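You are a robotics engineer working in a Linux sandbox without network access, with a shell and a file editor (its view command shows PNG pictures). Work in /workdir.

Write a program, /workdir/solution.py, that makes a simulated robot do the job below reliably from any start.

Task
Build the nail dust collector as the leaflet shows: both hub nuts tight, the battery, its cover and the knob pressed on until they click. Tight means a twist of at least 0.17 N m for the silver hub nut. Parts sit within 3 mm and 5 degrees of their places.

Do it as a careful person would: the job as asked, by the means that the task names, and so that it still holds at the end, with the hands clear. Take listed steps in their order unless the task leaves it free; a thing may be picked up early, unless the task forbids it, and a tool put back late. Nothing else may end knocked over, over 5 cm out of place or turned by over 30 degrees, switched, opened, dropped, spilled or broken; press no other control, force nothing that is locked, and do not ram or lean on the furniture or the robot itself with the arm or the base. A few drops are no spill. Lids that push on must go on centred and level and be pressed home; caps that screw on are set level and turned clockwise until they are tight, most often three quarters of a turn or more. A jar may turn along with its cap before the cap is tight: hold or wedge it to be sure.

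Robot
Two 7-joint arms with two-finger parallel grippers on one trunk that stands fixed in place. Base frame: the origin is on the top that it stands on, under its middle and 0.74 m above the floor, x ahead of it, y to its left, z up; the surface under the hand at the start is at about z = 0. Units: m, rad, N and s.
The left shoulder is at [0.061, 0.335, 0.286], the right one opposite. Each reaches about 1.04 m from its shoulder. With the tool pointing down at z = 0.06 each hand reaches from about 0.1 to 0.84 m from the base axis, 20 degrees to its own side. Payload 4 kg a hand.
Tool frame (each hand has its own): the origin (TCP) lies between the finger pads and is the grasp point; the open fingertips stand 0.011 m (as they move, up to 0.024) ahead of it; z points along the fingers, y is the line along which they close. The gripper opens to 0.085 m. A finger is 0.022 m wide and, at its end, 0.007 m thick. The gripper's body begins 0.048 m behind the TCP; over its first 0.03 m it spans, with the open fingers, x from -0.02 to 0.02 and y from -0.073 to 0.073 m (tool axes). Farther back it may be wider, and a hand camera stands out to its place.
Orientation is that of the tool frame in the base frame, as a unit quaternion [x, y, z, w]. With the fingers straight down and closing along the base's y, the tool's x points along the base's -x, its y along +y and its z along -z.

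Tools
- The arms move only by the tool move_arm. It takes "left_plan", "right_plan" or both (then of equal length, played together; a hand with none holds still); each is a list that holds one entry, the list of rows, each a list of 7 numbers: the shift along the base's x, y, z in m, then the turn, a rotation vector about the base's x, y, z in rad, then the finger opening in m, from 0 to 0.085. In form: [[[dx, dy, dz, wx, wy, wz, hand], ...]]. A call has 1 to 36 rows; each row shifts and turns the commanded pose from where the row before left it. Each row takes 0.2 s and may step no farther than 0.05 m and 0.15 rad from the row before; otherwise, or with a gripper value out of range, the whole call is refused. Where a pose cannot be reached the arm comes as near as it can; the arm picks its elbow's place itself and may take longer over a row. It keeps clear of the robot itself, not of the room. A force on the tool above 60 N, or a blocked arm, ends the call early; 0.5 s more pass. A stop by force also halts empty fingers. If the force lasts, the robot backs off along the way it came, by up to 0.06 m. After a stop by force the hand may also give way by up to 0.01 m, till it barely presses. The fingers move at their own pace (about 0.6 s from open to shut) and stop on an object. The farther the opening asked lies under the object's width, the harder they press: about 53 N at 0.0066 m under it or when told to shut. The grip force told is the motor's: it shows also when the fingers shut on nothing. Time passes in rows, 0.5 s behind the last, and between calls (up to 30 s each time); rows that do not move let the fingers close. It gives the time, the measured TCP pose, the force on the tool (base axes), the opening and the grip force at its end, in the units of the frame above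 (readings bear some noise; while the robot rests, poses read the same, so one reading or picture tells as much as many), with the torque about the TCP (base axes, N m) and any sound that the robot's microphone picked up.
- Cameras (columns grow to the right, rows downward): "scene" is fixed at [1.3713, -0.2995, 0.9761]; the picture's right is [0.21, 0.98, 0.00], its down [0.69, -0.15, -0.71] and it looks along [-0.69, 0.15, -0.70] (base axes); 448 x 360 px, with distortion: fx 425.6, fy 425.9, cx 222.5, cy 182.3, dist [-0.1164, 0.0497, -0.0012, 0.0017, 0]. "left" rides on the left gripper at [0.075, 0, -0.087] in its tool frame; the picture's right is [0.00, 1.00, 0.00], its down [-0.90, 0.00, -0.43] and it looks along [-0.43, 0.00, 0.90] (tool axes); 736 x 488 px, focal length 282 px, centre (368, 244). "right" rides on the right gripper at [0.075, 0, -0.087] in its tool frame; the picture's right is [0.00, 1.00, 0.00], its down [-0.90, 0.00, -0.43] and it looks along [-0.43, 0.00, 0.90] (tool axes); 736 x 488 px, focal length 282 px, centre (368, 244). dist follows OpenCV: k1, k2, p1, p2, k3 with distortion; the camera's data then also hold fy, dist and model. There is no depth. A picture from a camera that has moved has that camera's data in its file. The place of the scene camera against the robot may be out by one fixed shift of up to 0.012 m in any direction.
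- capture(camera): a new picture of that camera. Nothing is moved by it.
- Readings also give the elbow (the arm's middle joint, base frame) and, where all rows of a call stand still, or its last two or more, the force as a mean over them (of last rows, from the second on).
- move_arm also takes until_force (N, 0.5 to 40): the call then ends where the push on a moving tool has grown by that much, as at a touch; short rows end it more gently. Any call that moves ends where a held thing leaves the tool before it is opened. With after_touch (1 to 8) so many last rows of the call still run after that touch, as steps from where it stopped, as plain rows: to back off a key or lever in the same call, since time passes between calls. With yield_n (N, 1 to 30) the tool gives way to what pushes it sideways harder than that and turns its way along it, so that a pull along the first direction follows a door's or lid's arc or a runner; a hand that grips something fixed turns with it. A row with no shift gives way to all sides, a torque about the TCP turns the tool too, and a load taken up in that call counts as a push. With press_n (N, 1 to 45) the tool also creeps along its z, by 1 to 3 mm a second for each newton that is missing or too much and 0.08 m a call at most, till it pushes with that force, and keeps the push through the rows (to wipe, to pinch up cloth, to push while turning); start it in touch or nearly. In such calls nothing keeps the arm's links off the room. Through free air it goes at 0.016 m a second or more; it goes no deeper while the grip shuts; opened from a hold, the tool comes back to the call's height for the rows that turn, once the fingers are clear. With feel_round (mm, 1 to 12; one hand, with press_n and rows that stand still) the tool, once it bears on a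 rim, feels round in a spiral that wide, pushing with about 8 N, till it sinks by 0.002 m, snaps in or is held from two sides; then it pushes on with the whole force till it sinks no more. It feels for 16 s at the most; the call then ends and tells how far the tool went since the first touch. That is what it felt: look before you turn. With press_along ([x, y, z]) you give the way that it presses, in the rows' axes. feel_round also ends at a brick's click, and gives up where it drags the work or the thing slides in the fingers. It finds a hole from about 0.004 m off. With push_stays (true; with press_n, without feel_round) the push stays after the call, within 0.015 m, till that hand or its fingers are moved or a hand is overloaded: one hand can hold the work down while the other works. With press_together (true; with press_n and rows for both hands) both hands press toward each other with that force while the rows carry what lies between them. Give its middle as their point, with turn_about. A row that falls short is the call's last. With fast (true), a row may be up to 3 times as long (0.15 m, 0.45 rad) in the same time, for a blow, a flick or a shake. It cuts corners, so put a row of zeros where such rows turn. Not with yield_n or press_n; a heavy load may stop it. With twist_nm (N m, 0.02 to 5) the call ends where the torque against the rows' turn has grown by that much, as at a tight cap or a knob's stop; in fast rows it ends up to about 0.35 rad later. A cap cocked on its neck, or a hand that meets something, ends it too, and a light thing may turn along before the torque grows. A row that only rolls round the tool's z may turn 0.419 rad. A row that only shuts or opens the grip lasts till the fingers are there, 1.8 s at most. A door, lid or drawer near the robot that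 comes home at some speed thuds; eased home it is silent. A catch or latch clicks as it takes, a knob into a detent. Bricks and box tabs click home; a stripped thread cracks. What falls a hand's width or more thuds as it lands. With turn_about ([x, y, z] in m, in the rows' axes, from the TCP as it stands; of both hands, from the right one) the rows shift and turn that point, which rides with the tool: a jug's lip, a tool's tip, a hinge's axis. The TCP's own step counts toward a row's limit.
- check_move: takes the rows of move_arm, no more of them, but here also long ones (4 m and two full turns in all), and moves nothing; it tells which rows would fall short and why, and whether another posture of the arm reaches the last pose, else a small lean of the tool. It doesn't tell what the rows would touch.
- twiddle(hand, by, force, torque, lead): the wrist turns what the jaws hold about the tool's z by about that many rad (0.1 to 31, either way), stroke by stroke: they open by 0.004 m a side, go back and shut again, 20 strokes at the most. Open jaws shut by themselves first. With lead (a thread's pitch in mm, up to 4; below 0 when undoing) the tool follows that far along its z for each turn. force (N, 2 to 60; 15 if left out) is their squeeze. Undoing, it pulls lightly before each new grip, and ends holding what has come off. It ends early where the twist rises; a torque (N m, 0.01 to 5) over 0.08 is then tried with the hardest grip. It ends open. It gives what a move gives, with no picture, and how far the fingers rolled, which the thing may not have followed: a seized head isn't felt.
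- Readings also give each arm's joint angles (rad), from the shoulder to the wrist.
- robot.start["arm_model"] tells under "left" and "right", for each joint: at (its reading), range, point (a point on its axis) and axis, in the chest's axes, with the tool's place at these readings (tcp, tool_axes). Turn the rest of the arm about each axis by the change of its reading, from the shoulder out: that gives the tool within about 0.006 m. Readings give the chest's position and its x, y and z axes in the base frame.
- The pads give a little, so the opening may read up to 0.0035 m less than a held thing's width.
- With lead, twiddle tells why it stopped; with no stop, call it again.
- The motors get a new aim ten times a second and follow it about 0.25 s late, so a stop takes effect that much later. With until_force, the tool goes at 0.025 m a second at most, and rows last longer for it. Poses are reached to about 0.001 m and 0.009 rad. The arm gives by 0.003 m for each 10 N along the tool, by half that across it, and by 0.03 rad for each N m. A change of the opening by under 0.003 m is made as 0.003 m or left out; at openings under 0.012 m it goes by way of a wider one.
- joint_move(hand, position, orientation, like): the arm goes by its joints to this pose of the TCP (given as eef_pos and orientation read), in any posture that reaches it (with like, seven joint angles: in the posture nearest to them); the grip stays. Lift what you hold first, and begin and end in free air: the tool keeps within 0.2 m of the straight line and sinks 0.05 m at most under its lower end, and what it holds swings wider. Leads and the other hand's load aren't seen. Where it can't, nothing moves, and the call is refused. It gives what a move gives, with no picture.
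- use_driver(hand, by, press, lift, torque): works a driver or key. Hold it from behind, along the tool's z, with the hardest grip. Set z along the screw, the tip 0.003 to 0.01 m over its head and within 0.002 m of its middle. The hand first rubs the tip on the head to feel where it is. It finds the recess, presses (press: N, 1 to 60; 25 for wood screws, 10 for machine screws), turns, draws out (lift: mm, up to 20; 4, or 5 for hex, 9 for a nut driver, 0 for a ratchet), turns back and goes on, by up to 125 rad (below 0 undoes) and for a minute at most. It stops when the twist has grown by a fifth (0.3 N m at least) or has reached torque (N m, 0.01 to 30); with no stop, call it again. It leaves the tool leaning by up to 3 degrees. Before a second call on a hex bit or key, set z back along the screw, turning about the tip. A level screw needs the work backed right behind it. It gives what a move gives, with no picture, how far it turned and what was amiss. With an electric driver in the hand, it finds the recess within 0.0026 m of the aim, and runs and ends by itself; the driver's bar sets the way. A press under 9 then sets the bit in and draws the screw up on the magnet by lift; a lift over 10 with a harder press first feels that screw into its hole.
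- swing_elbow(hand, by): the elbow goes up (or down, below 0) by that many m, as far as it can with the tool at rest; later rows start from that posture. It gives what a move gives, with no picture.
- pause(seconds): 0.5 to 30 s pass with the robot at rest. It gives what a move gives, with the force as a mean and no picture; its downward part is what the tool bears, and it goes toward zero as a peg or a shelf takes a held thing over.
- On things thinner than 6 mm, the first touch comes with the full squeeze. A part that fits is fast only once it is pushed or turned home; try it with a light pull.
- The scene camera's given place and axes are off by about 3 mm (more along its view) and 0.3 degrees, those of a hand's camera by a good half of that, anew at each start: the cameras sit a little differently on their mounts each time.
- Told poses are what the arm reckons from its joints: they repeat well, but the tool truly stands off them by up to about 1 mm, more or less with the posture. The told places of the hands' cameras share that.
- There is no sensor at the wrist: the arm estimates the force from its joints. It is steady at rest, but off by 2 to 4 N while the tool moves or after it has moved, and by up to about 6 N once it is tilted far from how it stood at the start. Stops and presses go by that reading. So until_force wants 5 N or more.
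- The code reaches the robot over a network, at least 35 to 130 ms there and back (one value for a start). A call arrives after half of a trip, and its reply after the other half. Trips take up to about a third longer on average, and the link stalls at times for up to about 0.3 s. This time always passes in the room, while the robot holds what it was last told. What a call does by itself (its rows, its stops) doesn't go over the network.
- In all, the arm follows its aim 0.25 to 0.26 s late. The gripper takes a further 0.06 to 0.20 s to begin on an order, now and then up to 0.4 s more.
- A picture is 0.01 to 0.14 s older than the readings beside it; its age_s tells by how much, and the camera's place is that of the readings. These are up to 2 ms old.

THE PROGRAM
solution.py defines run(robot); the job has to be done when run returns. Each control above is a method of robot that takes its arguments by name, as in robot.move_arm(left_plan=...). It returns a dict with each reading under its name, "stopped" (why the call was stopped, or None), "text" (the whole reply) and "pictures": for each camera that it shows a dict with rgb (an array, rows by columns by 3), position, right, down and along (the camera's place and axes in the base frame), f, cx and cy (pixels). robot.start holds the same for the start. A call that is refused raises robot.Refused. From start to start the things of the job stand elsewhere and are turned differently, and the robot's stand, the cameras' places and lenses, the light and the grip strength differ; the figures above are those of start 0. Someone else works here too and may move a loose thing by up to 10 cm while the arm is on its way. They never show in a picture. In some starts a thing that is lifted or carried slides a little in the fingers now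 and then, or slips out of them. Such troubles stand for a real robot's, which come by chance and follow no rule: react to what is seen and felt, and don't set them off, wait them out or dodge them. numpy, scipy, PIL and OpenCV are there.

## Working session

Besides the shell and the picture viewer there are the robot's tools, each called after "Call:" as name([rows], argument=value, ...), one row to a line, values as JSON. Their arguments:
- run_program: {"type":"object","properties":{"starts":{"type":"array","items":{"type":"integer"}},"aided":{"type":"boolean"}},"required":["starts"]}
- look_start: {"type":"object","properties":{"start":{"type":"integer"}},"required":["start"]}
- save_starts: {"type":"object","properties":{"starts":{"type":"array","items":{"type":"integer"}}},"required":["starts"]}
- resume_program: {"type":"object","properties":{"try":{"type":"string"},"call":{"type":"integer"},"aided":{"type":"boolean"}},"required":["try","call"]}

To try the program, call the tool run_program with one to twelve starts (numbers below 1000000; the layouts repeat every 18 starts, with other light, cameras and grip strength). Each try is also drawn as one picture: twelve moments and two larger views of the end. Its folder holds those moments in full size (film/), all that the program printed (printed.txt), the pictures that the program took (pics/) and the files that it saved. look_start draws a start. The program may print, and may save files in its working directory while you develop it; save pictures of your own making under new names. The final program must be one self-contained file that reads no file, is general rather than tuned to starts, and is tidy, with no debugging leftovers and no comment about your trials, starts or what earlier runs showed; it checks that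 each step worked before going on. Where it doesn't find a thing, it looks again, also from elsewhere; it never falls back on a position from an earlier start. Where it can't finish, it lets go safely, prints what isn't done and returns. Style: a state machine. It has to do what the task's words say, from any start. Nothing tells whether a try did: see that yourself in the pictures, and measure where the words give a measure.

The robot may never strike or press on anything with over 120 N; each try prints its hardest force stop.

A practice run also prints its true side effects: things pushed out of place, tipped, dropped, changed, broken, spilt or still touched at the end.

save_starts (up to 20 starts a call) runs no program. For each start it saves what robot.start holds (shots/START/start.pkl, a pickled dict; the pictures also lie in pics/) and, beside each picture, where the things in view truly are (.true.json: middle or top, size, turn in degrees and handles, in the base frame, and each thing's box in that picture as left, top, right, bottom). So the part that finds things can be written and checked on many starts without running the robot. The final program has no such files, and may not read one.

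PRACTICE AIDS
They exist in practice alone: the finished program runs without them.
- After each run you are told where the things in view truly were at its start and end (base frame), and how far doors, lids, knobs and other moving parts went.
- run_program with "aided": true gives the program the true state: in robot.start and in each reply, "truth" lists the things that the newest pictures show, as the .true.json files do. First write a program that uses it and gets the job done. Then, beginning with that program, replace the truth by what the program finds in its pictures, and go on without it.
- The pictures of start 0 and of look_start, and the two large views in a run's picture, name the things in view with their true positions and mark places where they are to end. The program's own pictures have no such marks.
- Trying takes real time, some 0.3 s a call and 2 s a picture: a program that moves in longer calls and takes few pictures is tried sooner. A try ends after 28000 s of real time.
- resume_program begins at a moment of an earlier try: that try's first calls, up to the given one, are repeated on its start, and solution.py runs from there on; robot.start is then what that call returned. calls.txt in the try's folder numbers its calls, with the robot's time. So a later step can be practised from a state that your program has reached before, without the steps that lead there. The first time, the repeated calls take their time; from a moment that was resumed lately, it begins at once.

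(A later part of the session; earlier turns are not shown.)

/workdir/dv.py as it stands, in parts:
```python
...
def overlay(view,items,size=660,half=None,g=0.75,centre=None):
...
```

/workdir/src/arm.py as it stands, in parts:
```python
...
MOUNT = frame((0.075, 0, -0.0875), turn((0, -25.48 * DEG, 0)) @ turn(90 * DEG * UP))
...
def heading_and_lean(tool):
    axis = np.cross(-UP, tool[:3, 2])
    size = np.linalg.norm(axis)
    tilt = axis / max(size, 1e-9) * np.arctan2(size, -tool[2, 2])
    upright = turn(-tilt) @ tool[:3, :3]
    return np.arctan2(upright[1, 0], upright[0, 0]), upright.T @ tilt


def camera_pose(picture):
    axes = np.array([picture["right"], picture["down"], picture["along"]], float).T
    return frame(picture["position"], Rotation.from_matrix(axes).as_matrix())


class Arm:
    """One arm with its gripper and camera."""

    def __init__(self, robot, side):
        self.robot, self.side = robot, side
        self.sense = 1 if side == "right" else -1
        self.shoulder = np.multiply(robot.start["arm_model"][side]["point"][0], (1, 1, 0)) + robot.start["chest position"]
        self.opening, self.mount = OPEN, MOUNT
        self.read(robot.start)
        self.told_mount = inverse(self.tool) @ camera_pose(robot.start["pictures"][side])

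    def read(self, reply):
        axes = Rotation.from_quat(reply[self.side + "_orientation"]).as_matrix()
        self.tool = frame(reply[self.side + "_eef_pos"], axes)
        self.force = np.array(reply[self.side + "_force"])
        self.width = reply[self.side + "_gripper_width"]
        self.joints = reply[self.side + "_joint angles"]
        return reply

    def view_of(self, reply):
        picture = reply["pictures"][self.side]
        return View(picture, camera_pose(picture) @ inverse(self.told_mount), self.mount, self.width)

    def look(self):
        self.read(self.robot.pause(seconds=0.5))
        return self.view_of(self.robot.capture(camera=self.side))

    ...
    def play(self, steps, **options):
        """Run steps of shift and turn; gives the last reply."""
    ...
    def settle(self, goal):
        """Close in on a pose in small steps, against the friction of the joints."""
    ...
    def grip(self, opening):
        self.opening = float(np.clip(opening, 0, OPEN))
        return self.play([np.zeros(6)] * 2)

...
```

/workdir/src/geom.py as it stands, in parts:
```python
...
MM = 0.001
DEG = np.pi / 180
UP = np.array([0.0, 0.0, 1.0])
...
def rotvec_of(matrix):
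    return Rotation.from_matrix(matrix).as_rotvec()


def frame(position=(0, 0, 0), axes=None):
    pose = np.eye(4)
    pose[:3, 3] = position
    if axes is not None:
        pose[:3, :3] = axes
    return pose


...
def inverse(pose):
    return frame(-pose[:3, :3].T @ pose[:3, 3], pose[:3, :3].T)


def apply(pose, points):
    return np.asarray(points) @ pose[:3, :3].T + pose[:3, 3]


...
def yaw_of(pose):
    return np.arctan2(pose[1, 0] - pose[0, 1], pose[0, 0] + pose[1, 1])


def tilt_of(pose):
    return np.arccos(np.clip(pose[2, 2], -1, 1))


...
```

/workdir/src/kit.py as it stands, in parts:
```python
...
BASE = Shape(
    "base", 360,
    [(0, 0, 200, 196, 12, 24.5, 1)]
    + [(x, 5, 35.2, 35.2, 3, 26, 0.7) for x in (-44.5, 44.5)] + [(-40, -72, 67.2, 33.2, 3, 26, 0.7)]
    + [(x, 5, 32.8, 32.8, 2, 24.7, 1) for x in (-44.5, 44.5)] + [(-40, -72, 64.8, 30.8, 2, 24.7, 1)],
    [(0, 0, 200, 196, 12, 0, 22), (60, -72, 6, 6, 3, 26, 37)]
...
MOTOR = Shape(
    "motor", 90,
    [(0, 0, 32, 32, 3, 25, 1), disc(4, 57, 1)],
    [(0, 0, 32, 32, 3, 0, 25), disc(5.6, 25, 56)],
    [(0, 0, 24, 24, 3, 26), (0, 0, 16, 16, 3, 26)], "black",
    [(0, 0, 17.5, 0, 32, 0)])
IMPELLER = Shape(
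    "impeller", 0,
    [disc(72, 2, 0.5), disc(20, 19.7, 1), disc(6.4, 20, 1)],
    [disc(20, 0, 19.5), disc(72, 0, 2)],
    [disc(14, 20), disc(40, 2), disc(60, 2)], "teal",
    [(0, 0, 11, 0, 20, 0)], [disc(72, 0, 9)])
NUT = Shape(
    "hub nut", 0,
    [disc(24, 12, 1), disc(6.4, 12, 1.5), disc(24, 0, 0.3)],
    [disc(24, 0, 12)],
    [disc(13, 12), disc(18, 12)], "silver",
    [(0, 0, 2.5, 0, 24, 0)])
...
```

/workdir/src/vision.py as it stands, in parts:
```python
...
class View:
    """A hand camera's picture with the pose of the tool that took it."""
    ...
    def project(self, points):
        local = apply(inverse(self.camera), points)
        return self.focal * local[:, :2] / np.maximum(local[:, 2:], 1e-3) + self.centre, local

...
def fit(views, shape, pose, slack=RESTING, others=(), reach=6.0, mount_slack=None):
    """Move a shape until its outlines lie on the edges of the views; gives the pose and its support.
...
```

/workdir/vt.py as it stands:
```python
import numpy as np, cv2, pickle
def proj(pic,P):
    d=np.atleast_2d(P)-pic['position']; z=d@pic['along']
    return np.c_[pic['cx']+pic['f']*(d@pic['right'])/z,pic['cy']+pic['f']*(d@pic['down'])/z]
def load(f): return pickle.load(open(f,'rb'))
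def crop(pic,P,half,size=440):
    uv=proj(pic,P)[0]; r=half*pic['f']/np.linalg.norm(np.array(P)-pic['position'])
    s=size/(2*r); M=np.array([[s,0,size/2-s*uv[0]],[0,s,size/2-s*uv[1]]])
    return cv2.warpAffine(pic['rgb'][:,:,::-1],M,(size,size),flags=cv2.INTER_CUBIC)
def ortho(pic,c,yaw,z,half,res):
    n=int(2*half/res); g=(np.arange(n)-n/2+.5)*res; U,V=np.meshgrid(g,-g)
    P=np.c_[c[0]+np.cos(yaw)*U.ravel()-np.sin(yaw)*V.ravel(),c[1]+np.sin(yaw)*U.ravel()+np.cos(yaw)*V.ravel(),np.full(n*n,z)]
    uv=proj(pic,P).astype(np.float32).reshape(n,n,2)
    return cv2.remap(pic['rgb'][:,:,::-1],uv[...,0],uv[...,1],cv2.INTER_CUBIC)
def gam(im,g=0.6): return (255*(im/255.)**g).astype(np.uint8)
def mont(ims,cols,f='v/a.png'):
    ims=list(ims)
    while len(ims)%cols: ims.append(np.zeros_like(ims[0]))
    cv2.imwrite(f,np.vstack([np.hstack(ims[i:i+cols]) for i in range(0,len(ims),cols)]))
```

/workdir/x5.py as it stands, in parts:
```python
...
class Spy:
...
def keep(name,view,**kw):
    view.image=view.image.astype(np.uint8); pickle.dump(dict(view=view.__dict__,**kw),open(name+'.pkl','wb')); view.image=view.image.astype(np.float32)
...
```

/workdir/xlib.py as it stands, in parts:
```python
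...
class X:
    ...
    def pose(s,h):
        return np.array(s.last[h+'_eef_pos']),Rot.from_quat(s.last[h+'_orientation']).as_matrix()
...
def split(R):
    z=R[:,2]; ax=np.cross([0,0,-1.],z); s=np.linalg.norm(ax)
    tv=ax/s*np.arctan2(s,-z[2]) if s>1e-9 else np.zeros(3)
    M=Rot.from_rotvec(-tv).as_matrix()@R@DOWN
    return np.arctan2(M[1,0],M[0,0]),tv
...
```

View /workdir/runs/008_start0/film.png

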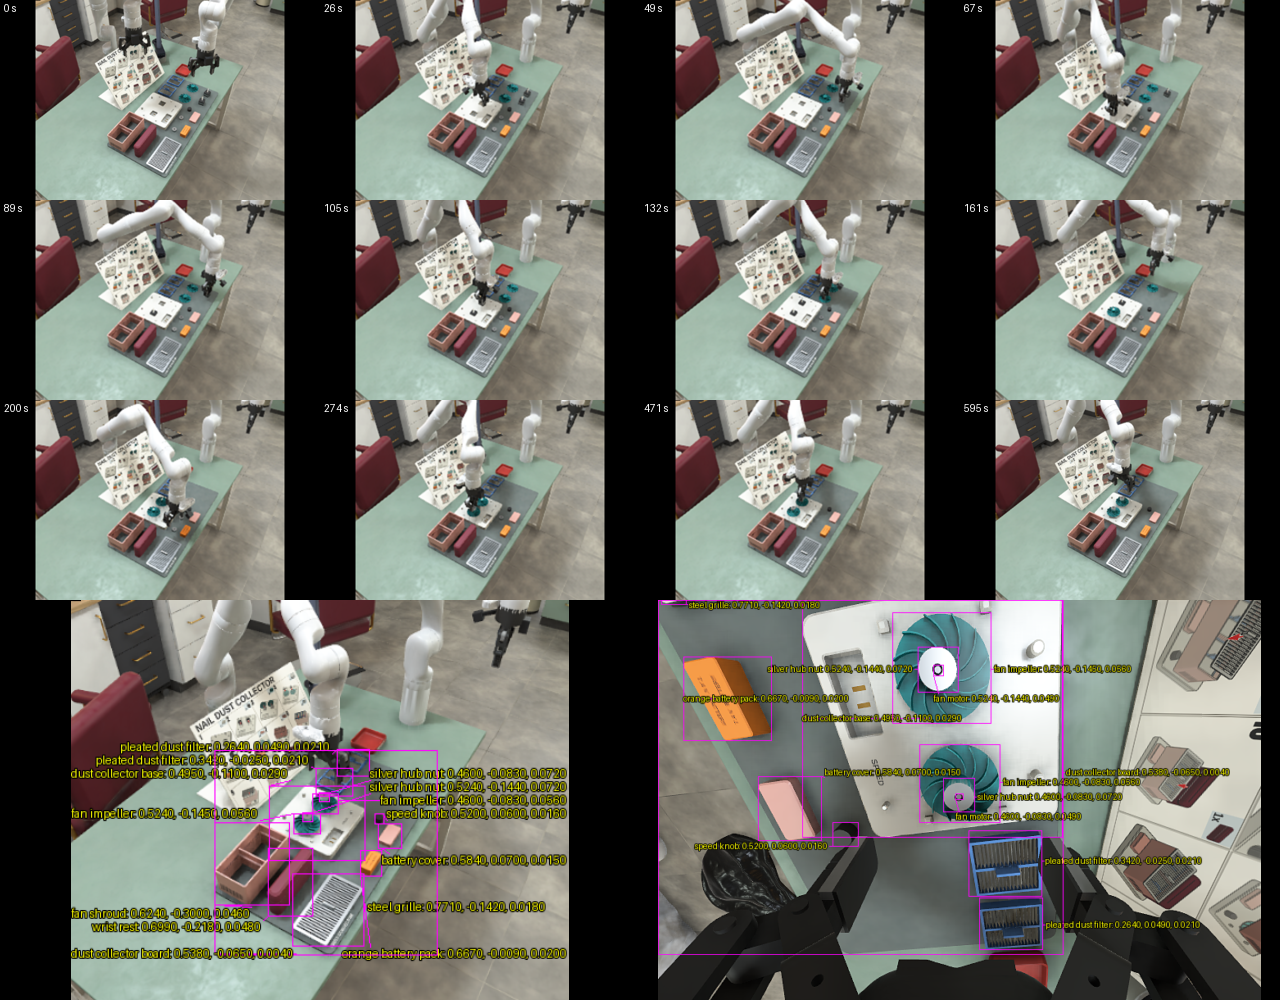

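```bash
cd /workdir; ls -la --time-style=full-iso runs/008_start0 | awk '{print $7,$9}' | sort | sed -n '1,6p;$p'; ls -la --time-style=full-iso runs/008_start0/pics | awk '{print $7,$9}' | sort | sed -n '2,4p;$p'; cut -d: -f1 runs/008_start0/log.txt | grep -v '^---' | sort | uniq -c; grep -A14 "^--- 16[5-9] " runs/008_start0/log.txt | cut -c1-200 | grep -v elbow
cat >> dv.py <<'EOF'
exec(open('src/arm.py').read()); exec(open('src/plan.py').read())
def kept(f):
    d=pickle.load(open(f,'rb')); v=View.__new__(View); v.__dict__.update(d.pop('view')); v.image=v.image.astype(np.float32); return v,d
def P(pose): return np.r_[pose[:3,3]/MM,np.degrees(yaw_of(pose)),np.degrees(tilt_of(pose))]
def zoom(view,point,half,size=440,g=0.7):
    c=view.project(np.array([point]))[0][0]; k=size/2/half
    M=np.array([[k,0,size/2-k*c[0]],[0,k,size/2-k*c[1]]])
    return gam(cv2.warpAffine(np.clip(view.image[:,:,::-1],0,255).astype(np.uint8),M,(size,size),flags=cv2.INTER_CUBIC),g)
EOF
python - <<'EOF'
exec(open('dv.py').read())
ims=[]
for n in ('over_4','down_4','tw_4_0','tw_4_1','tw_4_2','after_4','down_5','tw_5_0','tw_5_2'):
    v,d=kept(f'runs/008_start0/{n}.pkl')
    p=apply(d['base'],[(-0.0445 if '4' in n else 0.0445),0.005,0.062])
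    ims.append(zoom(v,p,90))
mont(ims,3)
EOF
```

```text
 
00:00:00.000000000 calls.txt
00:00:00.000000000 film.png
10:25:50.936284270 ..
10:25:50.941513919 solution.py
10:26:12.323335474 cal_0.pkl
10:42:09.360320031 .
00:00:00.000000000 000_left.json
00:00:00.000000000 000_left.png
00:00:00.000000000 000_right.json
10:42:09.360320031 ..
      6 fingers rolled
    132 right joints allow a turn about the tool's z of
    180 right_eef_pos
    180 right_elbow
    180 right_force
    180 right_ft_torque
    180 right_gripper_force
    180 right_gripper_width
    180 right_joint angles
    109 right_mean force
    180 right_orientation
      1 stopped in row 10 (right hand)
      1 stopped in row 15 (right hand)
      1 stopped in row 17 (right hand)
      2 stopped in row 27 (right hand)
      1 stopped in row 9 (right hand)
      6 strokes
     40 taken
    180 time_s
--- 165 move_arm {'right_plan': (4, [0.0006, 0.0005, 0.0002, -0.0001, 0.0001, 0.0009], 0.017)}
time_s: 220.9
right_eef_pos: [0.5262, -0.1441, 0.1047]
right_orientation: [0.99, 0.141, 0.0, 0.001]
right_force: [-1.3, 2.3, 1.7]
right_mean force: [-1.28, 2.35, 1.79]
right_ft_torque: [-0.33, -0.22, -0.01]
right_gripper_width: 0.0239
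right_gripper_force: 51.3
right_joint angles: [0.358, 0.67, -0.031, 1.597, 0.028, 0.876, -0.119]
right joints allow a turn about the tool's z of: [3.84, -4.014]
--- 166 move_arm {'right_plan': (4, [-0.0003, 0.0002, 0.0003, -0.0001, 0.0001, 0.0009], 0.017)}
time_s: 222.3
right_eef_pos: [0.5258, -0.144, 0.1057]
right_orientation: [0.99, 0.141, 0.0, 0.001]
right_force: [-1.9, 2.5, 0.9]
right_mean force: [-1.45, 2.42, 1.26]
right_ft_torque: [-0.33, -0.4, -0.16]
right_gripper_width: 0.0239
right_gripper_force: 51.4
right_joint angles: [0.358, 0.668, -0.031, 1.597, 0.028, 0.876, -0.119]
right joints allow a turn about the tool's z of: [3.84, -4.014]
--- 167 move_arm {'right_plan': (12, [0.0, 0.0, -0.0166, 0.0, 0.0, 0.0], 0.017), 'until_force': 10}
time_s: 224.9
right_eef_pos: [0.5258, -0.1442, 0.0982]
right_orientation: [0.99, 0.141, 0.0, 0.001]
right_force: [-1.1, 0.9, 3.2]
right_ft_torque: [-0.23, -0.1, 0.0]
right_gripper_width: 0.0239
right_gripper_force: 51.3
right_joint angles: [0.36, 0.679, -0.031, 1.606, 0.03, 0.859, -0.119]
right joints allow a turn about the tool's z of: [3.84, -4.014]
stopped in row 10 (right hand): the force on the tool changed by as much as was asked; the commanded pose now lies on the row's line, as far along as the tool got
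--- 168 pause {'seconds': 0.5}
time_s: 226.0
right_eef_pos: [0.5259, -0.1442, 0.0982]
right_orientation: [0.99, 0.141, -0.001, 0.001]
right_force: [-1.1, 0.8, 3.0]
right_mean force: [-1.14, 0.82, 3.18]
right_ft_torque: [-0.2, -0.09, -0.01]
right_gripper_width: 0.0239
right_gripper_force: 51.4
right_joint angles: [0.36, 0.681, -0.031, 1.604, 0.03, 0.859, -0.119]
--- 169 capture {'camera': 'right'}
taken
--- 170 twiddle {'hand': 'right', 'by': 12.0, 'force': 15, 'torque': 0.22, 'lead': 1.0}
time_s: 273.6
right_eef_pos: [0.5237, -0.1447, 0.0963]
right_orientation: [-0.411, 0.911, -0.005, 0.0]
right_force: [0.3, 1.4, 1.7]
right_mean force: [0.22, 1.82, 1.68]
right_ft_torque: [-0.08, 0.06, 0.01]
right_gripper_width: 0.0356
right_gripper_force: 0.1
right_joint angles: [0.773, 0.742, 0.639, 1.635, -0.511, 0.937, -2.244]
fingers rolled: 12.008
strokes: 5
```

View /workdir/v/a.png

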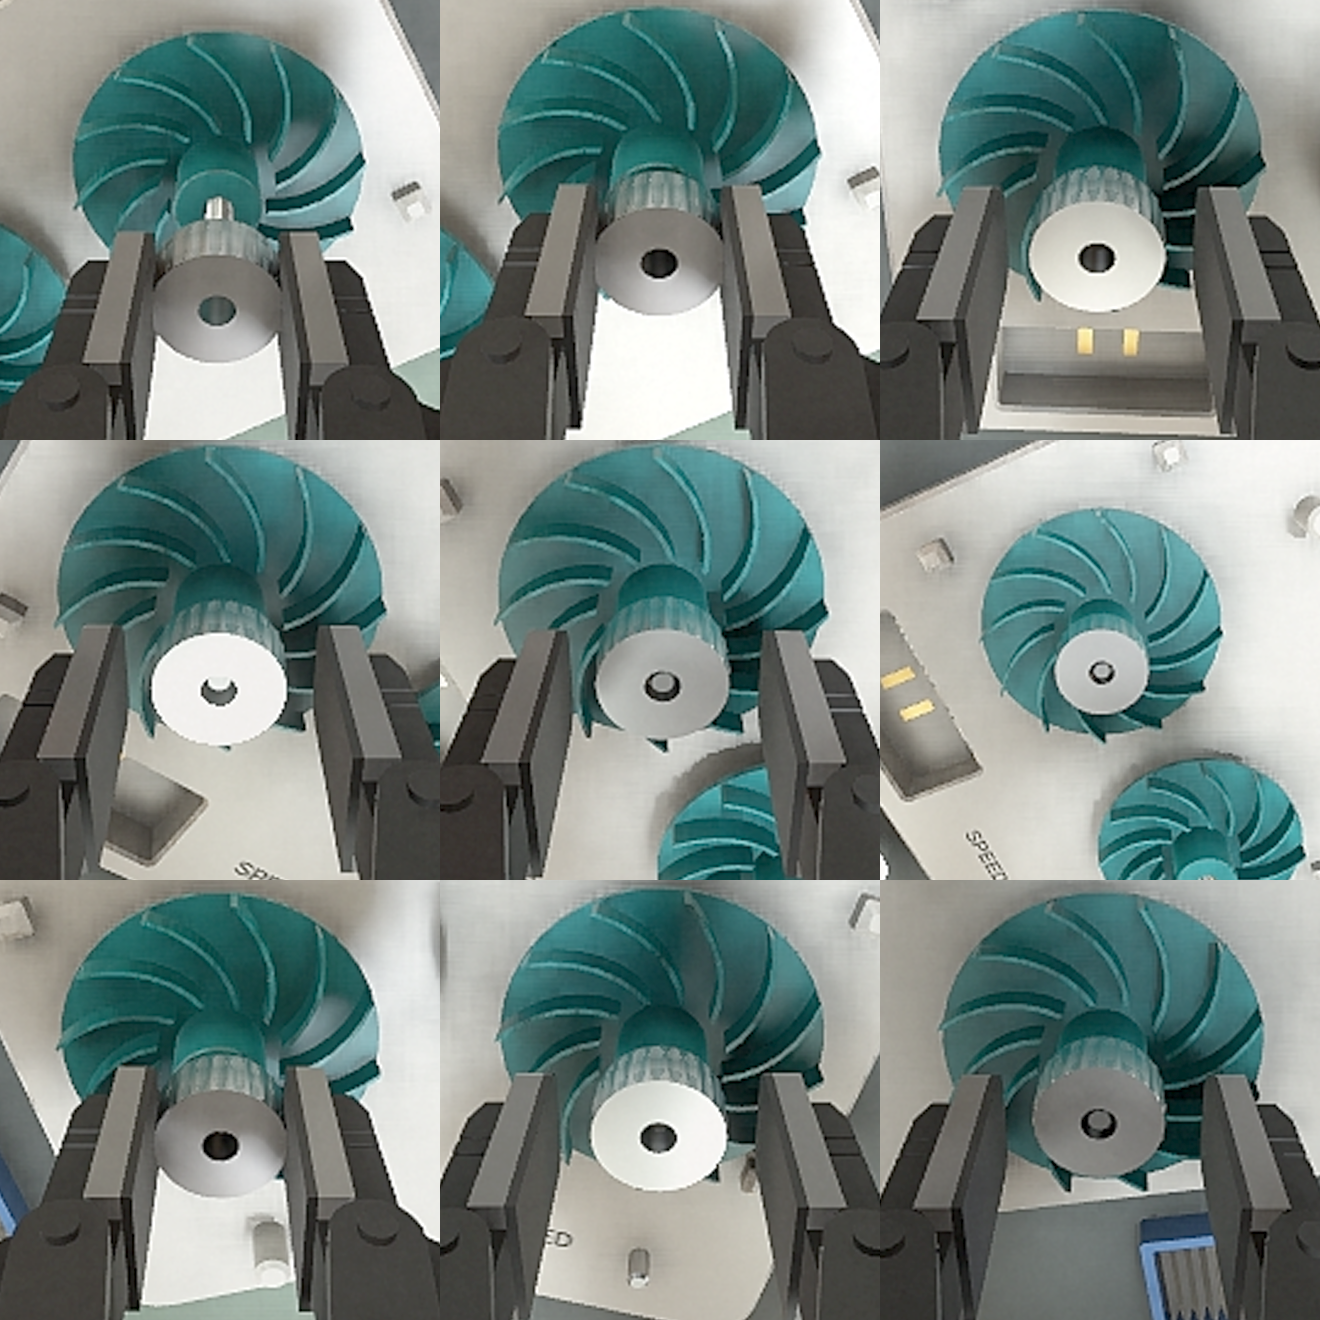

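```bash
cd /workdir; ls -la --time-style=full-iso runs/008_start0/*.pkl | awk '{print substr($7,1,8),$9}' | sort | sed 's/runs.008_start0.//' | tr '\n' ' '; echo; grep capture runs/008_start0/calls.txt | tr '\n' ';'; nproc; ls runs/008_start0/pics | head
```

```text
10:26:12 cal_0.pkl 10:26:12 cal_1.pkl 10:26:12 cal_2.pkl 10:26:12 cal_3.pkl 10:26:12 state_0.pkl 10:26:17 pick_0.pkl 10:26:31 held_0.pkl 10:26:39 over_0.pkl 10:26:55 down_0.pkl 10:26:59 after_0.pkl 10:26:59 state_1.pkl 10:27:04 pick_1.pkl 10:27:17 held_1.pkl 10:27:25 over_1.pkl 10:27:46 down_1.pkl 10:27:51 after_1.pkl 10:27:51 state_2.pkl 10:27:55 pick_2.pkl 10:28:06 held_2.pkl 10:28:12 over_2.pkl 10:28:25 down_2.pkl 10:28:29 after_2.pkl 10:28:29 state_3.pkl 10:28:33 pick_3.pkl 10:28:41 held_3.pkl 10:28:49 over_3.pkl 10:29:10 down_3.pkl 10:29:15 after_3.pkl 10:29:15 state_4.pkl 10:29:19 pick_4.pkl 10:29:27 held_4.pkl 10:29:35 over_4.pkl 10:29:51 down_4.pkl 10:31:32 tw_4_0.pkl 10:33:29 tw_4_1.pkl 10:35:32 tw_4_2.pkl 10:35:35 after_4.pkl 10:35:35 state_5.pkl 10:35:38 pick_5.pkl 10:35:50 held_5.pkl 10:35:56 over_5.pkl 10:36:06 down_5.pkl 10:37:49 tw_5_0.pkl 10:39:45 tw_5_1.pkl 10:41:43 tw_5_2.pkl 10:41:47 after_5.pkl 10:41:47 state_6.pkl 
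5 16.4 s capture;8 19.7 s capture;11 23.2 s capture;14 26.7 s capture;19 34.3 s capture;31 49.4 s capture;36 56.6 s capture;44 68.2 s capture;49 73.5 s capture;54 79.3 s capture;66 94.3 s capture;71 101.3 s capture;79 113.2 s capture;84 118.5 s capture;89 123.3 s capture;101 137.5 s capture;106 143.7 s capture;110 152.4 s capture;115 157.4 s capture;120 163.3 s capture;127 170.8 s capture;132 177.2 s capture;140 191.4 s capture;145 196.6 s capture;150 201.6 s capture;158 210.6 s capture;163 217.2 s capture;169 226.1 s capture;172 274.8 s capture;175 332.3 s capture;178 389.9 s capture;183 394.8 s capture;187 400.4 s capture;197 412.1 s capture;202 417.8 s capture;206 422.8 s capture;209 472.2 s capture;212 531.3 s capture;215 590.1 s capture;220 595.2 s capture;2
000_left.json
000_left.png
000_right.json
000_right.png
000_scene.json
000_scene.png
006_right.json
006_right.png
010_right.json
010_right.png
```

```bash
cd /workdir; python - <<'EOF'
exec(open('dv.py').read())
ims=[]
for k,sh in ((0,MOTOR),(2,IMPELLER),(4,NUT)):
    v,d=kept(f'runs/008_start0/pick_{k}.pkl'); ims.append(overlay(v,[(sh,d['pose'])],440))
    v,d=kept(f'runs/008_start0/held_{k}.pkl'); ims.append(overlay(v,[(sh,v.tool@d['held'])],440,half=110))
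    v,d=kept(f'runs/008_start0/over_{k}.pkl'); ims.append(overlay(v,[(sh,v.tool@d['held'])],440,half=110))
mont(ims,3)
EOF
```

```text
(no output)
```

View /workdir/v/a.png

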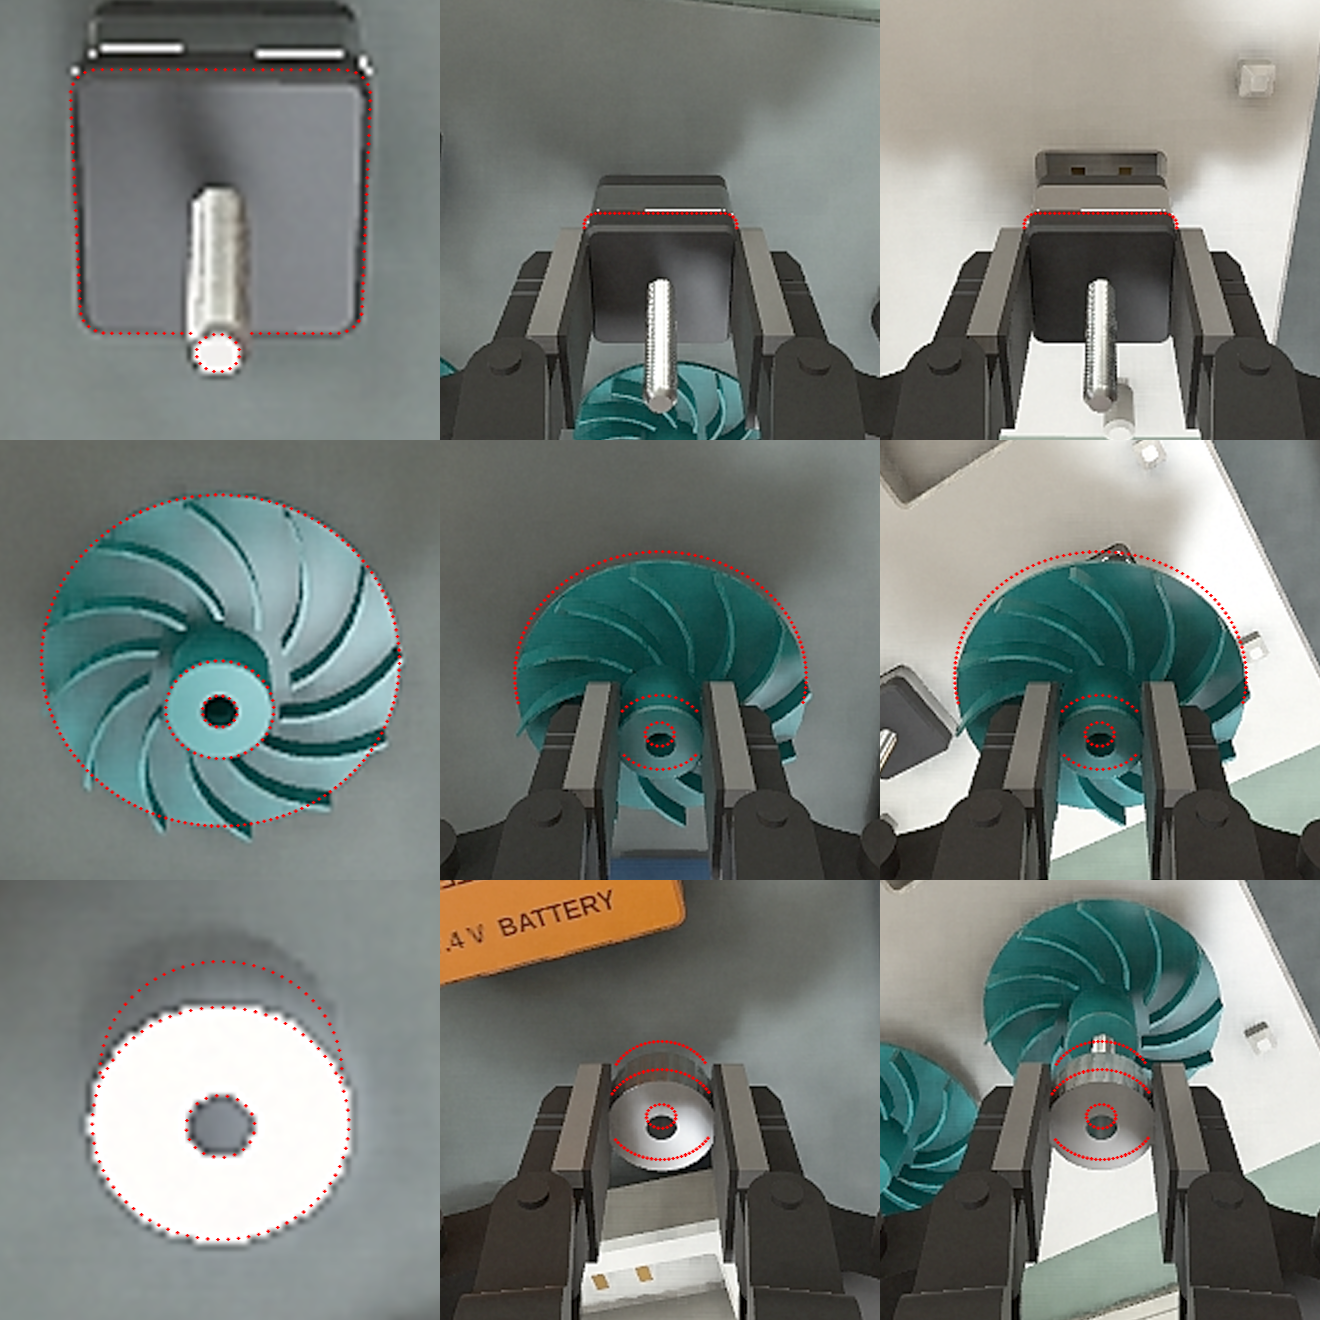

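```bash
cd /workdir; python - <<'EOF'
exec(open('dv.py').read())
import re
log=open('runs/008_start0/log.txt').read().split('--- ')[1:]
reads=[]
for i,b in enumerate(log):
    if b.split()[1]=='capture':
        p=json.loads(re.search(r'right_eef_pos: (.*)',log[i-1]).group(1)); q=json.loads(re.search(r'right_orientation: (.*)',log[i-1]).group(1))
        reads.append(frame(p,Rotation.from_quat(q).as_matrix()))
fs=sorted(glob.glob('runs/008_start0/pics/*_right.json'))
j=json.load(open(fs[1])); print(j)
d0=pickle.load(open('shots/0/start.pkl','rb')); print(d0['pictures']['right']['position'])
for f,t in list(zip(fs[1:],reads))[:40:2]:
    j=json.load(open(f)); c=camera_pose(j)
    m=inverse(t)@c
    print(f[-14:], 'head',round(np.degrees(heading_and_lean(t)[0])), 'tool frame',(m[:3,3]-MOUNT[:3,3])/MM,'world',(c[:3,3]-(t@MOUNT)[:3,3])/MM,'rot tool',rotvec_of(m[:3,:3]@MOUNT[:3,:3].T)*1000,'rot world',rotvec_of(c[:3,:3]@(t@MOUNT)[:3,:3].T)*1000)
EOF
```

```text
{'position': [0.4736, -0.0753, 0.2597], 'right': [0.8302, 0.5574, 0.004], 'down': [0.5007, -0.7487, 0.4346], 'along': [0.2452, -0.3587, -0.9007], 'f': 281.8, 'cx': 368.0, 'cy': 244.0, 'age_s': 0.077}
[ 0.34 -0.21  0.44]
006_right.json head 124 tool frame [-0.32  1.15 -0.26] world [1.13 0.38 0.27] rot tool [-2.11 -1.27  0.28] rot world [ 0.12 -2.46 -0.27]
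013_right.json head -7 tool frame [ 0.91 -0.75 -0.4 ] world [1.   0.63 0.4 ] rot tool [ 0.31  2.1  -0.13] rot world [ 0.04 -2.12  0.13]
023_right.json head 53 tool frame [ 1.16  0.64 -0.3 ] world [1.21 0.54 0.3 ] rot tool [-0.48  2.09 -1.09] rot world [ 1.38 -1.65  1.09]
044_right.json head 46 tool frame [ 1.29  0.4  -0.22] world [1.18 0.66 0.22] rot tool [-0.57  0.97 -0.47] rot world [ 0.31 -1.08  0.46]
060_right.json head 47 tool frame [ 1.07  0.43 -0.46] world [1.04 0.48 0.47] rot tool [-0.36  0.5   1.07] rot world [ 0.12 -0.6  -1.07]
081_right.json head 37 tool frame [ 1.36  0.06 -0.25] world [1.12 0.77 0.25] rot tool [-1.51  1.03  0.24] rot world [-0.57 -1.73 -0.24]
097_right.json head 47 tool frame [ 1.02  0.64 -0.64] world [1.16 0.31 0.64] rot tool [-0.68  1.54  1.39] rot world [ 0.65 -1.55 -1.39]
108_right.json head 47 tool frame [ 1.25  0.63 -0.34] world [1.31 0.48 0.34] rot tool [-0.83  0.97  0.31] rot world [ 0.14 -1.27 -0.31]
128_right.json head 16 tool frame [ 1.14  0.11 -0.2 ] world [1.12 0.22 0.2 ] rot tool [0.48 1.35 0.87] rot world [ 0.84 -1.16 -0.87]
138_right.json head 16 tool frame [ 1.26  0.04 -0.3 ] world [1.22 0.32 0.3 ] rot tool [1.01 1.84 0.49] rot world [ 1.48 -1.48 -0.49]
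152_right.json head 52 tool frame [ 1.13  0.64 -0.13] world [1.2  0.5  0.13] rot tool [-1.6   2.34 -0.18] rot world [ 0.86 -2.7   0.18]
167_right.json head 31 tool frame [ 1.34 -0.03 -0.47] world [1.13 0.72 0.48] rot tool [-0.9   3.04 -0.42] rot world [ 0.81 -3.07  0.41]
178_right.json head 32 tool frame [ 1.12  0.09 -0.13] world [1.   0.52 0.13] rot tool [-0.28  2.11  0.4 ] rot world [ 0.88 -1.94 -0.41]
192_right.json head 16 tool frame [ 1.45 -0.3  -0.12] world [1.31 0.69 0.12] rot tool [ 0.11  1.91 -0.47] rot world [ 0.64 -1.81  0.47]
203_right.json head -131 tool frame [-1.1  -0.76 -0.49] world [1.29 0.33 0.5 ] rot tool [-0.   -2.6  -0.87] rot world [ 1.94 -1.71  0.89]
211_right.json head -66 tool frame [-0.13 -1.03 -0.29] world [0.89 0.54 0.27] rot tool [ 2.73 -0.05  1.11] rot world [ 1.14 -2.49 -1.08]
220_right.json head 29 tool frame [ 1.51  0.32 -0.26] world [1.48 0.44 0.26] rot tool [-0.5   1.22  0.62] rot world [ 0.15 -1.31 -0.63]
236_right.json head 32 tool frame [ 1.14  0.27 -0.22] world [1.11 0.36 0.22] rot tool [-1.46  2.96 -0.68] rot world [ 0.3  -3.29  0.67]
244_right.json head -117 tool frame [-1.   -0.85 -0.25] world [1.21 0.5  0.26] rot tool [ 1.71 -1.87  0.12] rot world [ 0.88 -2.38 -0.12]
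252_right.json head -53 tool frame [ 0.49 -1.55 -0.22] world [1.52 0.55 0.28] rot tool [ 1.06 -0.19 -0.24] rot world [ 0.79 -0.73  0.27]
```

```bash
cd /workdir; python - <<'EOF'
s=open('src/arm.py').read()
s=s.replace('''        self.told_mount = inverse(self.tool) @ camera_pose(robot.start["pictures"][side])
''','')
s=s.replace('''        picture = reply["pictures"][self.side]
        return View(picture, camera_pose(picture) @ inverse(self.told_mount), self.mount, self.width)
''','''        return View(reply["pictures"][self.side], self.tool, self.mount, self.width)
''')
a=s.index('def camera_pose'); b=s.index('class Arm')
s=s[:a]+s[b:]
open('src/arm.py','w').write(s)
EOF
python - <<'EOF'
exec(open('dv.py').read())
import re
R='runs/008_start0/'
log=open(R+'log.txt').read().split('--- ')[1:]
reads=[]
for i,b in enumerate(log):
    if b.split()[1]=='capture':
        p=json.loads(re.search(r'right_eef_pos: (.*)',log[i-1]).group(1)); q=json.loads(re.search(r'right_orientation: (.*)',log[i-1]).group(1))
        reads.append(frame(p,Rotation.from_quat(q).as_matrix()))
names=[f'cal_{i}' for i in range(4)]
for k in range(6): names+=[f'pick_{k}',f'held_{k}',f'over_{k}',f'down_{k}']+([f'tw_{k}_{i}' for i in range(3)] if k>3 else [])+[f'after_{k}']
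V={}
for n,t in zip(names,reads):
    v,d=kept(R+n+'.pkl'); v.tool=t; v.mount=MOUNT; V[n]=(v,d)
cal=[V[f'cal_{i}'][0] for i in range(4)]
base,s=fit(cal,BASE,V['cal_0'][1]['base'],reach=10,mount_slack=np.array([3*MM]*3+[.5*DEG]*3))
m=cal[0].mount; print(P(base),s,(m[:3,3]-MOUNT[:3,3])/MM,rotvec_of(m[:3,:3]@MOUNT[:3,:3].T)*1000)
for n,(v,d) in V.items(): v.mount=m
for k,sh in enumerate((MOTOR,MOTOR,IMPELLER,IMPELLER,NUT,NUT)):
    v,d=V[f'pick_{k}']; p,s=fit([v],sh,d['pose'],reach=8); 
    held=V[f'held_{k}'][1]['held']; grasp=d['pose']@inverse(held)
    held2=inverse(grasp)@p
    out=[P(p)[:2],round(s,2),(held2[:3,3]-held[:3,3])/MM]
    for n in ('held','over'):
        v=V[f'{n}_{k}'][0]; q,s=fit([v],sh,v.tool@held2,reach=8); out+=[((inverse(v.tool)@q)[:3,3]-held2[:3,3])/MM,round(s,2)]
    v=V[f'over_{k}'][0]; b,s=fit([v],BASE,base,others=[(sh,q)],reach=5); out+=[(P(b)-P(base))[[0,1,3]],round(s,2),apply(inverse(b),(V[f'down_{k}'][0].tool@inverse(v.tool)@q)[:3,3])/MM]
    print(sh.name,*out)
for n,(v,d) in V.items():
    v.image=v.image.astype(np.uint8); pickle.dump(dict(view=v.__dict__,**d),open(R+n+'.pkl','wb'))
st=pickle.load(open(R+'state_4.pkl','rb')); st['arm']['mount']=m; st['base']=base; pickle.dump(st,open('v/st4.pkl','wb'))
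st=pickle.load(open(R+'state_6.pkl','rb')); st['arm']['mount']=m; st['base']=base; pickle.dump(st,open('v/st6.pkl','wb'))
EOF
```

```text
[ 495.42 -110.35    8.    136.33    0.  ] 0.8421426551028861 [0.92 1.16 1.64] [ 1.32 -4.37  4.7 ]
motor [482.46 145.23] 0.72 [-1.64 -0.81 -0.  ] [ 0.02  1.73 -0.  ] 0.86 [-1.59  0.99 -0.  ] 0.97 [ 0.32  0.17 -0.04] 0.82 [-44.86   6.7   12.  ]
motor [424.36 200.14] 0.74 [-1.83 -0.43 -0.  ] [ 0.25 -0.54  0.  ] 0.9 [-0.6   0.45 -0.  ] 0.65 [-0.27  0.01 -0.07] 0.8 [43.8   5.64 11.8 ]
impeller [424.58  62.42] 0.85 [-1.51 -0.77  0.01] [ 0.02  0.68 -0.  ] 0.85 [ 0.01  0.69 -0.  ] 0.77 [0.41 0.33 0.06] 0.86 [-44.19   4.82  37.9 ]
impeller [348.6  134.64] 0.86 [-1.4  -0.55 -0.  ] [-0.1   0.41 -0.  ] 0.84 [-0.06  0.42 -0.  ] 0.88 [-0.39 -0.11 -0.09] 0.76 [44.21  4.39 37.8 ]
hub nut [640.21 -59.05] 0.36 [-1.77 -0.08  0.  ] [ 0.04 -0.06 -0.  ] 0.03 [ 0.05 -0.04 -0.  ] 0.89 [0.1  0.14 0.02] 0.72 [-44.58   4.97  63.9 ]
hub nut [570.07  -2.35] 0.54 [-1.94 -0.34  0.  ] [ 0.13  0.21 -0.  ] 0.75 [ 0.14  0.23 -0.  ] 0.92 [-0.45  0.22 -0.08] 0.69 [43.9   5.37 63.8 ]
```

```bash
cd /workdir; python - <<'EOF'
s=open('x5.py').read()
open('xh.py','w').write(s[:s.index('STEPS=')]+'''
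def restore(robot,f,n):
    st=pickle.load(open(f,'rb')); robot=Spy(robot,n); arm=Arm.__new__(Arm); arm.__dict__.update(st['arm']); arm.robot=robot; arm.read(robot.start)
    return robot,arm,st
def extra(r): return [l[:150] for l in r['text'].split('\\n') if not l.startswith(('left','right','chest','time_s'))]
''')
EOF
cat > x6.py <<'EOF'
import time
def run(robot):
    robot,arm,st=restore(robot,'/workdir/v/st4.pkl',169)
    T0=time.time()
    def rep(tag,r): print(tag,'t',r['time_s'],round(time.time()-T0),'p',arm.tool[:3,3]/MM,'F',arm.force,'tz',r['right_ft_torque'][2],'w',arm.width,r['right_gripper_force'],'q3,q7',arm.joints[2],arm.joints[6],'h',round(heading_and_lean(arm.tool)[0],2),extra(r))
    def roll(a,per,dz=0,**kw):
        n=int(np.ceil(abs(a)/per)); return arm.play([np.r_[0,0,dz/n,-a/n*UP]]*n,**kw)
    centre=apply(arm.tool,[-1.77*MM,0,0])-1*MM*UP
    arm.grip(0.034)
    arm.settle(frame(centre,arm.tool[:3,:3]))
    rep('back',roll(-2.7,0.41))
    total=0
    for i in range(9):
        rep('grip',arm.grip(0.021))
        h0=heading_and_lean(arm.tool)[0]
        try: r=roll(5.6,0.41,-0.9*MM,twist_nm=0.12)
        except robot.Refused as e: print(e); r=roll(5.6,0.41,twist_nm=0.12)
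        rep('stroke',r)
        if r['stopped'] and i>2: break
        done=(h0-heading_and_lean(arm.tool)[0])%(2*np.pi); total+=done
        arm.grip(0.032)
        rep('back',roll(-done,0.41))
    print('total',total)
    keep('n1',arm.look())
    arm.grip(0.032); rep('back',roll(-1.0,0.41)); rep('grip',arm.grip(0.012))
    for i in range(16):
        rep('step',arm.play([np.r_[0,0,0,0,0,-0.06]]+[np.zeros(6)]*2))
    keep('n2',arm.look())
EOF
cat src/geom.py src/kit.py src/vision.py src/search.py src/arm.py src/plan.py xh.py x6.py > solution.py; python -c "import solution"
```

```text
(no output)
```

Call:
resume_program(try="008_start0", call=169)

```text
start 0: the program ran to its end; ended at 296 s after 43 calls; force stops 0; side effects: dc nut0 is still touched; picture: runs/009_start0/film.png
truly, at the start (base frame, m): dust collector base middle [0.495, -0.11, 0.029], turned 137.0 degrees; fan motor middle [0.483, 0.145, 0.037], turned 143.0 degrees; fan impeller middle [0.425, 0.062, 0.018], turned 137.0 degrees; pleated dust filter middle [0.342, -0.025, 0.021], turned 137.0 degrees; fan motor middle [0.424, 0.2, 0.037], turned 128.0 degrees; fan impeller middle [0.348, 0.134, 0.018], turned 157.0 degrees; pleated dust filter middle [0.264, 0.049, 0.021], turned 137.0 degrees; fan shroud middle [0.624, -0.301, 0.046], turned 137.0 degrees; steel grille middle [0.771, -0.142, 0.018], turned 137.0 degrees; wrist rest middle [0.699, -0.218, 0.048], turned 137.0 degrees; silver hub nut middle [0.64, -0.059, 0.014], turned 137.0 degrees; silver hub nut middle [0.57, -0.002, 0.014], turned 119.0 degrees; orange battery pack middle [0.667, -0.009, 0.02], turned 137.0 degrees; battery cover middle [0.584, 0.07, 0.015], turned 137.0 degrees; speed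 knob middle [0.52, 0.06, 0.016], turned -57.0 degrees; dust collector board middle [0.538, -0.065, 0.004], turned 137.0 degrees
truly, at the end (base frame, m): dust collector base middle [0.495, -0.11, 0.029], turned 137.0 degrees; fan motor middle [0.524, -0.145, 0.049], turned 135.0 degrees; fan impeller middle [0.525, -0.144, 0.056], turned 105.0 degrees; pleated dust filter middle [0.342, -0.025, 0.021], turned 137.0 degrees; fan motor middle [0.46, -0.083, 0.049], turned 137.0 degrees; fan impeller middle [0.46, -0.084, 0.056], turned 136.0 degrees; pleated dust filter middle [0.264, 0.049, 0.021], turned 137.0 degrees; fan shroud middle [0.624, -0.301, 0.046], turned 137.0 degrees; steel grille middle [0.771, -0.142, 0.018], turned 137.0 degrees; wrist rest middle [0.699, -0.218, 0.048], turned 137.0 degrees; silver hub nut middle [0.524, -0.145, 0.076], turned -1.0 degrees; silver hub nut middle [0.57, -0.002, 0.014], turned 119.0 degrees; orange battery pack middle [0.667, -0.009, 0.02], turned 137.0 degrees; battery cover middle [0.584, 0.07, 0.015], turned 137.0 degrees; speed knob middle [0.52, 0.06, 0.016], turned -57.0 degrees; dust collector board middle [0.538, -0.065, 0.004], turned 137.0 degrees
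11 h -2.61 []
back t 269.0 90 p [ 524.9 -144.8   93.1] F [-1.3  1.9  3.1] tz -0.05 w 0.032 0.1 q3,q7 -1.122 1.855 h 2.99 []
grip t 270.2 93 p [ 524.9 -144.7   93.9] F [-0.9  1.7  4.8] tz -0.11 w 0.0239 15.8 q3,q7 -1.121 1.857 h 2.99 []
stroke t 271.2 97 p [ 524.7 -144.7   93.9] F [0.  2.3 3.2] tz -0.06 w 0.0239 15.7 q3,q7 -1.004 1.744 h 2.8 ['stopped in row 2 (right hand): the torque grew by the amount asked; the commanded pose is now the measured one']
total 13.81123957477141
back t 274.9 105 p [ 525.3 -144.8   93.8] F [-0.3  1.1  2.3] tz 0.1 w 0.0324 0.1 q3,q7 -1.585 2.489 h -2.48 []
grip t 276.2 108 p [ 524.9 -144.7   93.6] F [-1.1  1.5  2. ] tz 0.05 w 0.0248 53.3 q3,q7 -1.583 2.487 h -2.48 []
step t 277.4 112 p [ 525.  -144.6   93.6] F [-1.2  2.3  2.1] tz 0.0 w 0.0248 52.9 q3,q7 -1.576 2.433 h -2.54 []
step t 278.6 116 p [ 524.9 -144.6   93.6] F [-1.9  1.8  1.5] tz 0.03 w 0.0248 52.8 q3,q7 -1.567 2.372 h -2.6 []
step t 279.7 120 p [ 524.9 -144.6   93.6] F [0.7 1.2 2.3] tz -0.02 w 0.0248 53.1 q3,q7 -1.56 2.316 h -2.66 []
step t 280.9 124 p [ 524.9 -144.6   93.6] F [-0.5  1.   1.5] tz 0.03 w 0.0248 53.0 q3,q7 -1.552 2.255 h -2.72 []
step t 282.1 129 p [ 524.9 -144.6   93.6] F [-0.8  0.8  1.4] tz -0.02 w 0.0248 52.6 q3,q7 -1.557 2.194 h -2.78 []
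step t 283.3 134 p [ 524.8 -144.6   93.6] F [-0.2  0.9  1.2] tz -0.02 w 0.0248 53.0 q3,q7 -1.548 2.135 h -2.84 []
step t 284.5 138 p [ 524.8 -144.6   93.6] F [-0.5  1.   3. ] tz -0.07 w 0.0248 52.6 q3,q7 -1.539 2.075 h -2.9 []
step t 285.6 142 p [ 524.8 -144.6   93.6] F [-1.8  0.8  1. ] tz -0.1 w 0.0248 52.3 q3,q7 -1.532 2.025 h -2.95 []
step t 286.8 146 p [ 524.8 -144.6   93.6] F [-0.1  1.6  1.8] tz -0.04 w 0.0248 52.6 q3,q7 -1.522 1.963 h -3.02 []
step t 288.0 150 p [ 524.8 -144.6   93.5] F [-0.1  2.3  2.5] tz -0.06 w 0.0248 52.8 q3,q7 -1.527 1.899 h -3.08 []
step t 289.2 156 p [ 524.8 -144.6   93.5] F [-1.4  1.4  2.2] tz 0.04 w 0.0248 52.7 q3,q7 -1.518 1.84 h 3.14 []
step t 290.3 160 p [ 524.8 -144.7   93.5] F [-1.5  1.6  1.3] tz -0.01 w 0.0248 53.0 q3,q7 -1.51 1.785 h 3.08 []
step t 291.5 164 p [ 524.8 -144.7   93.5] F [-1.   0.5  1.9] tz -0.02 w 0.0248 52.9 q3,q7 -1.503 1.731 h 3.03 []
step t 292.7 168 p [ 524.8 -144.7   93.5] F [0.9 1.3 1.9] tz 0.01 w 0.0248 53.0 q3,q7 -1.492 1.667 h 2.96 []
step t 293.9 172 p [ 524.8 -144.7   93.5] F [-1.   1.4  1.7] tz 0.01 w 0.0248 52.5 q3,q7 -1.496 1.613 h 2.91 []
step t 295.0 176 p [ 524.8 -144.7   93.5] F [0.  2.  2.6] tz 0.0 w 0.0248 52.3 q3,q7 -1.485 1.552 h 2.84 []
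```

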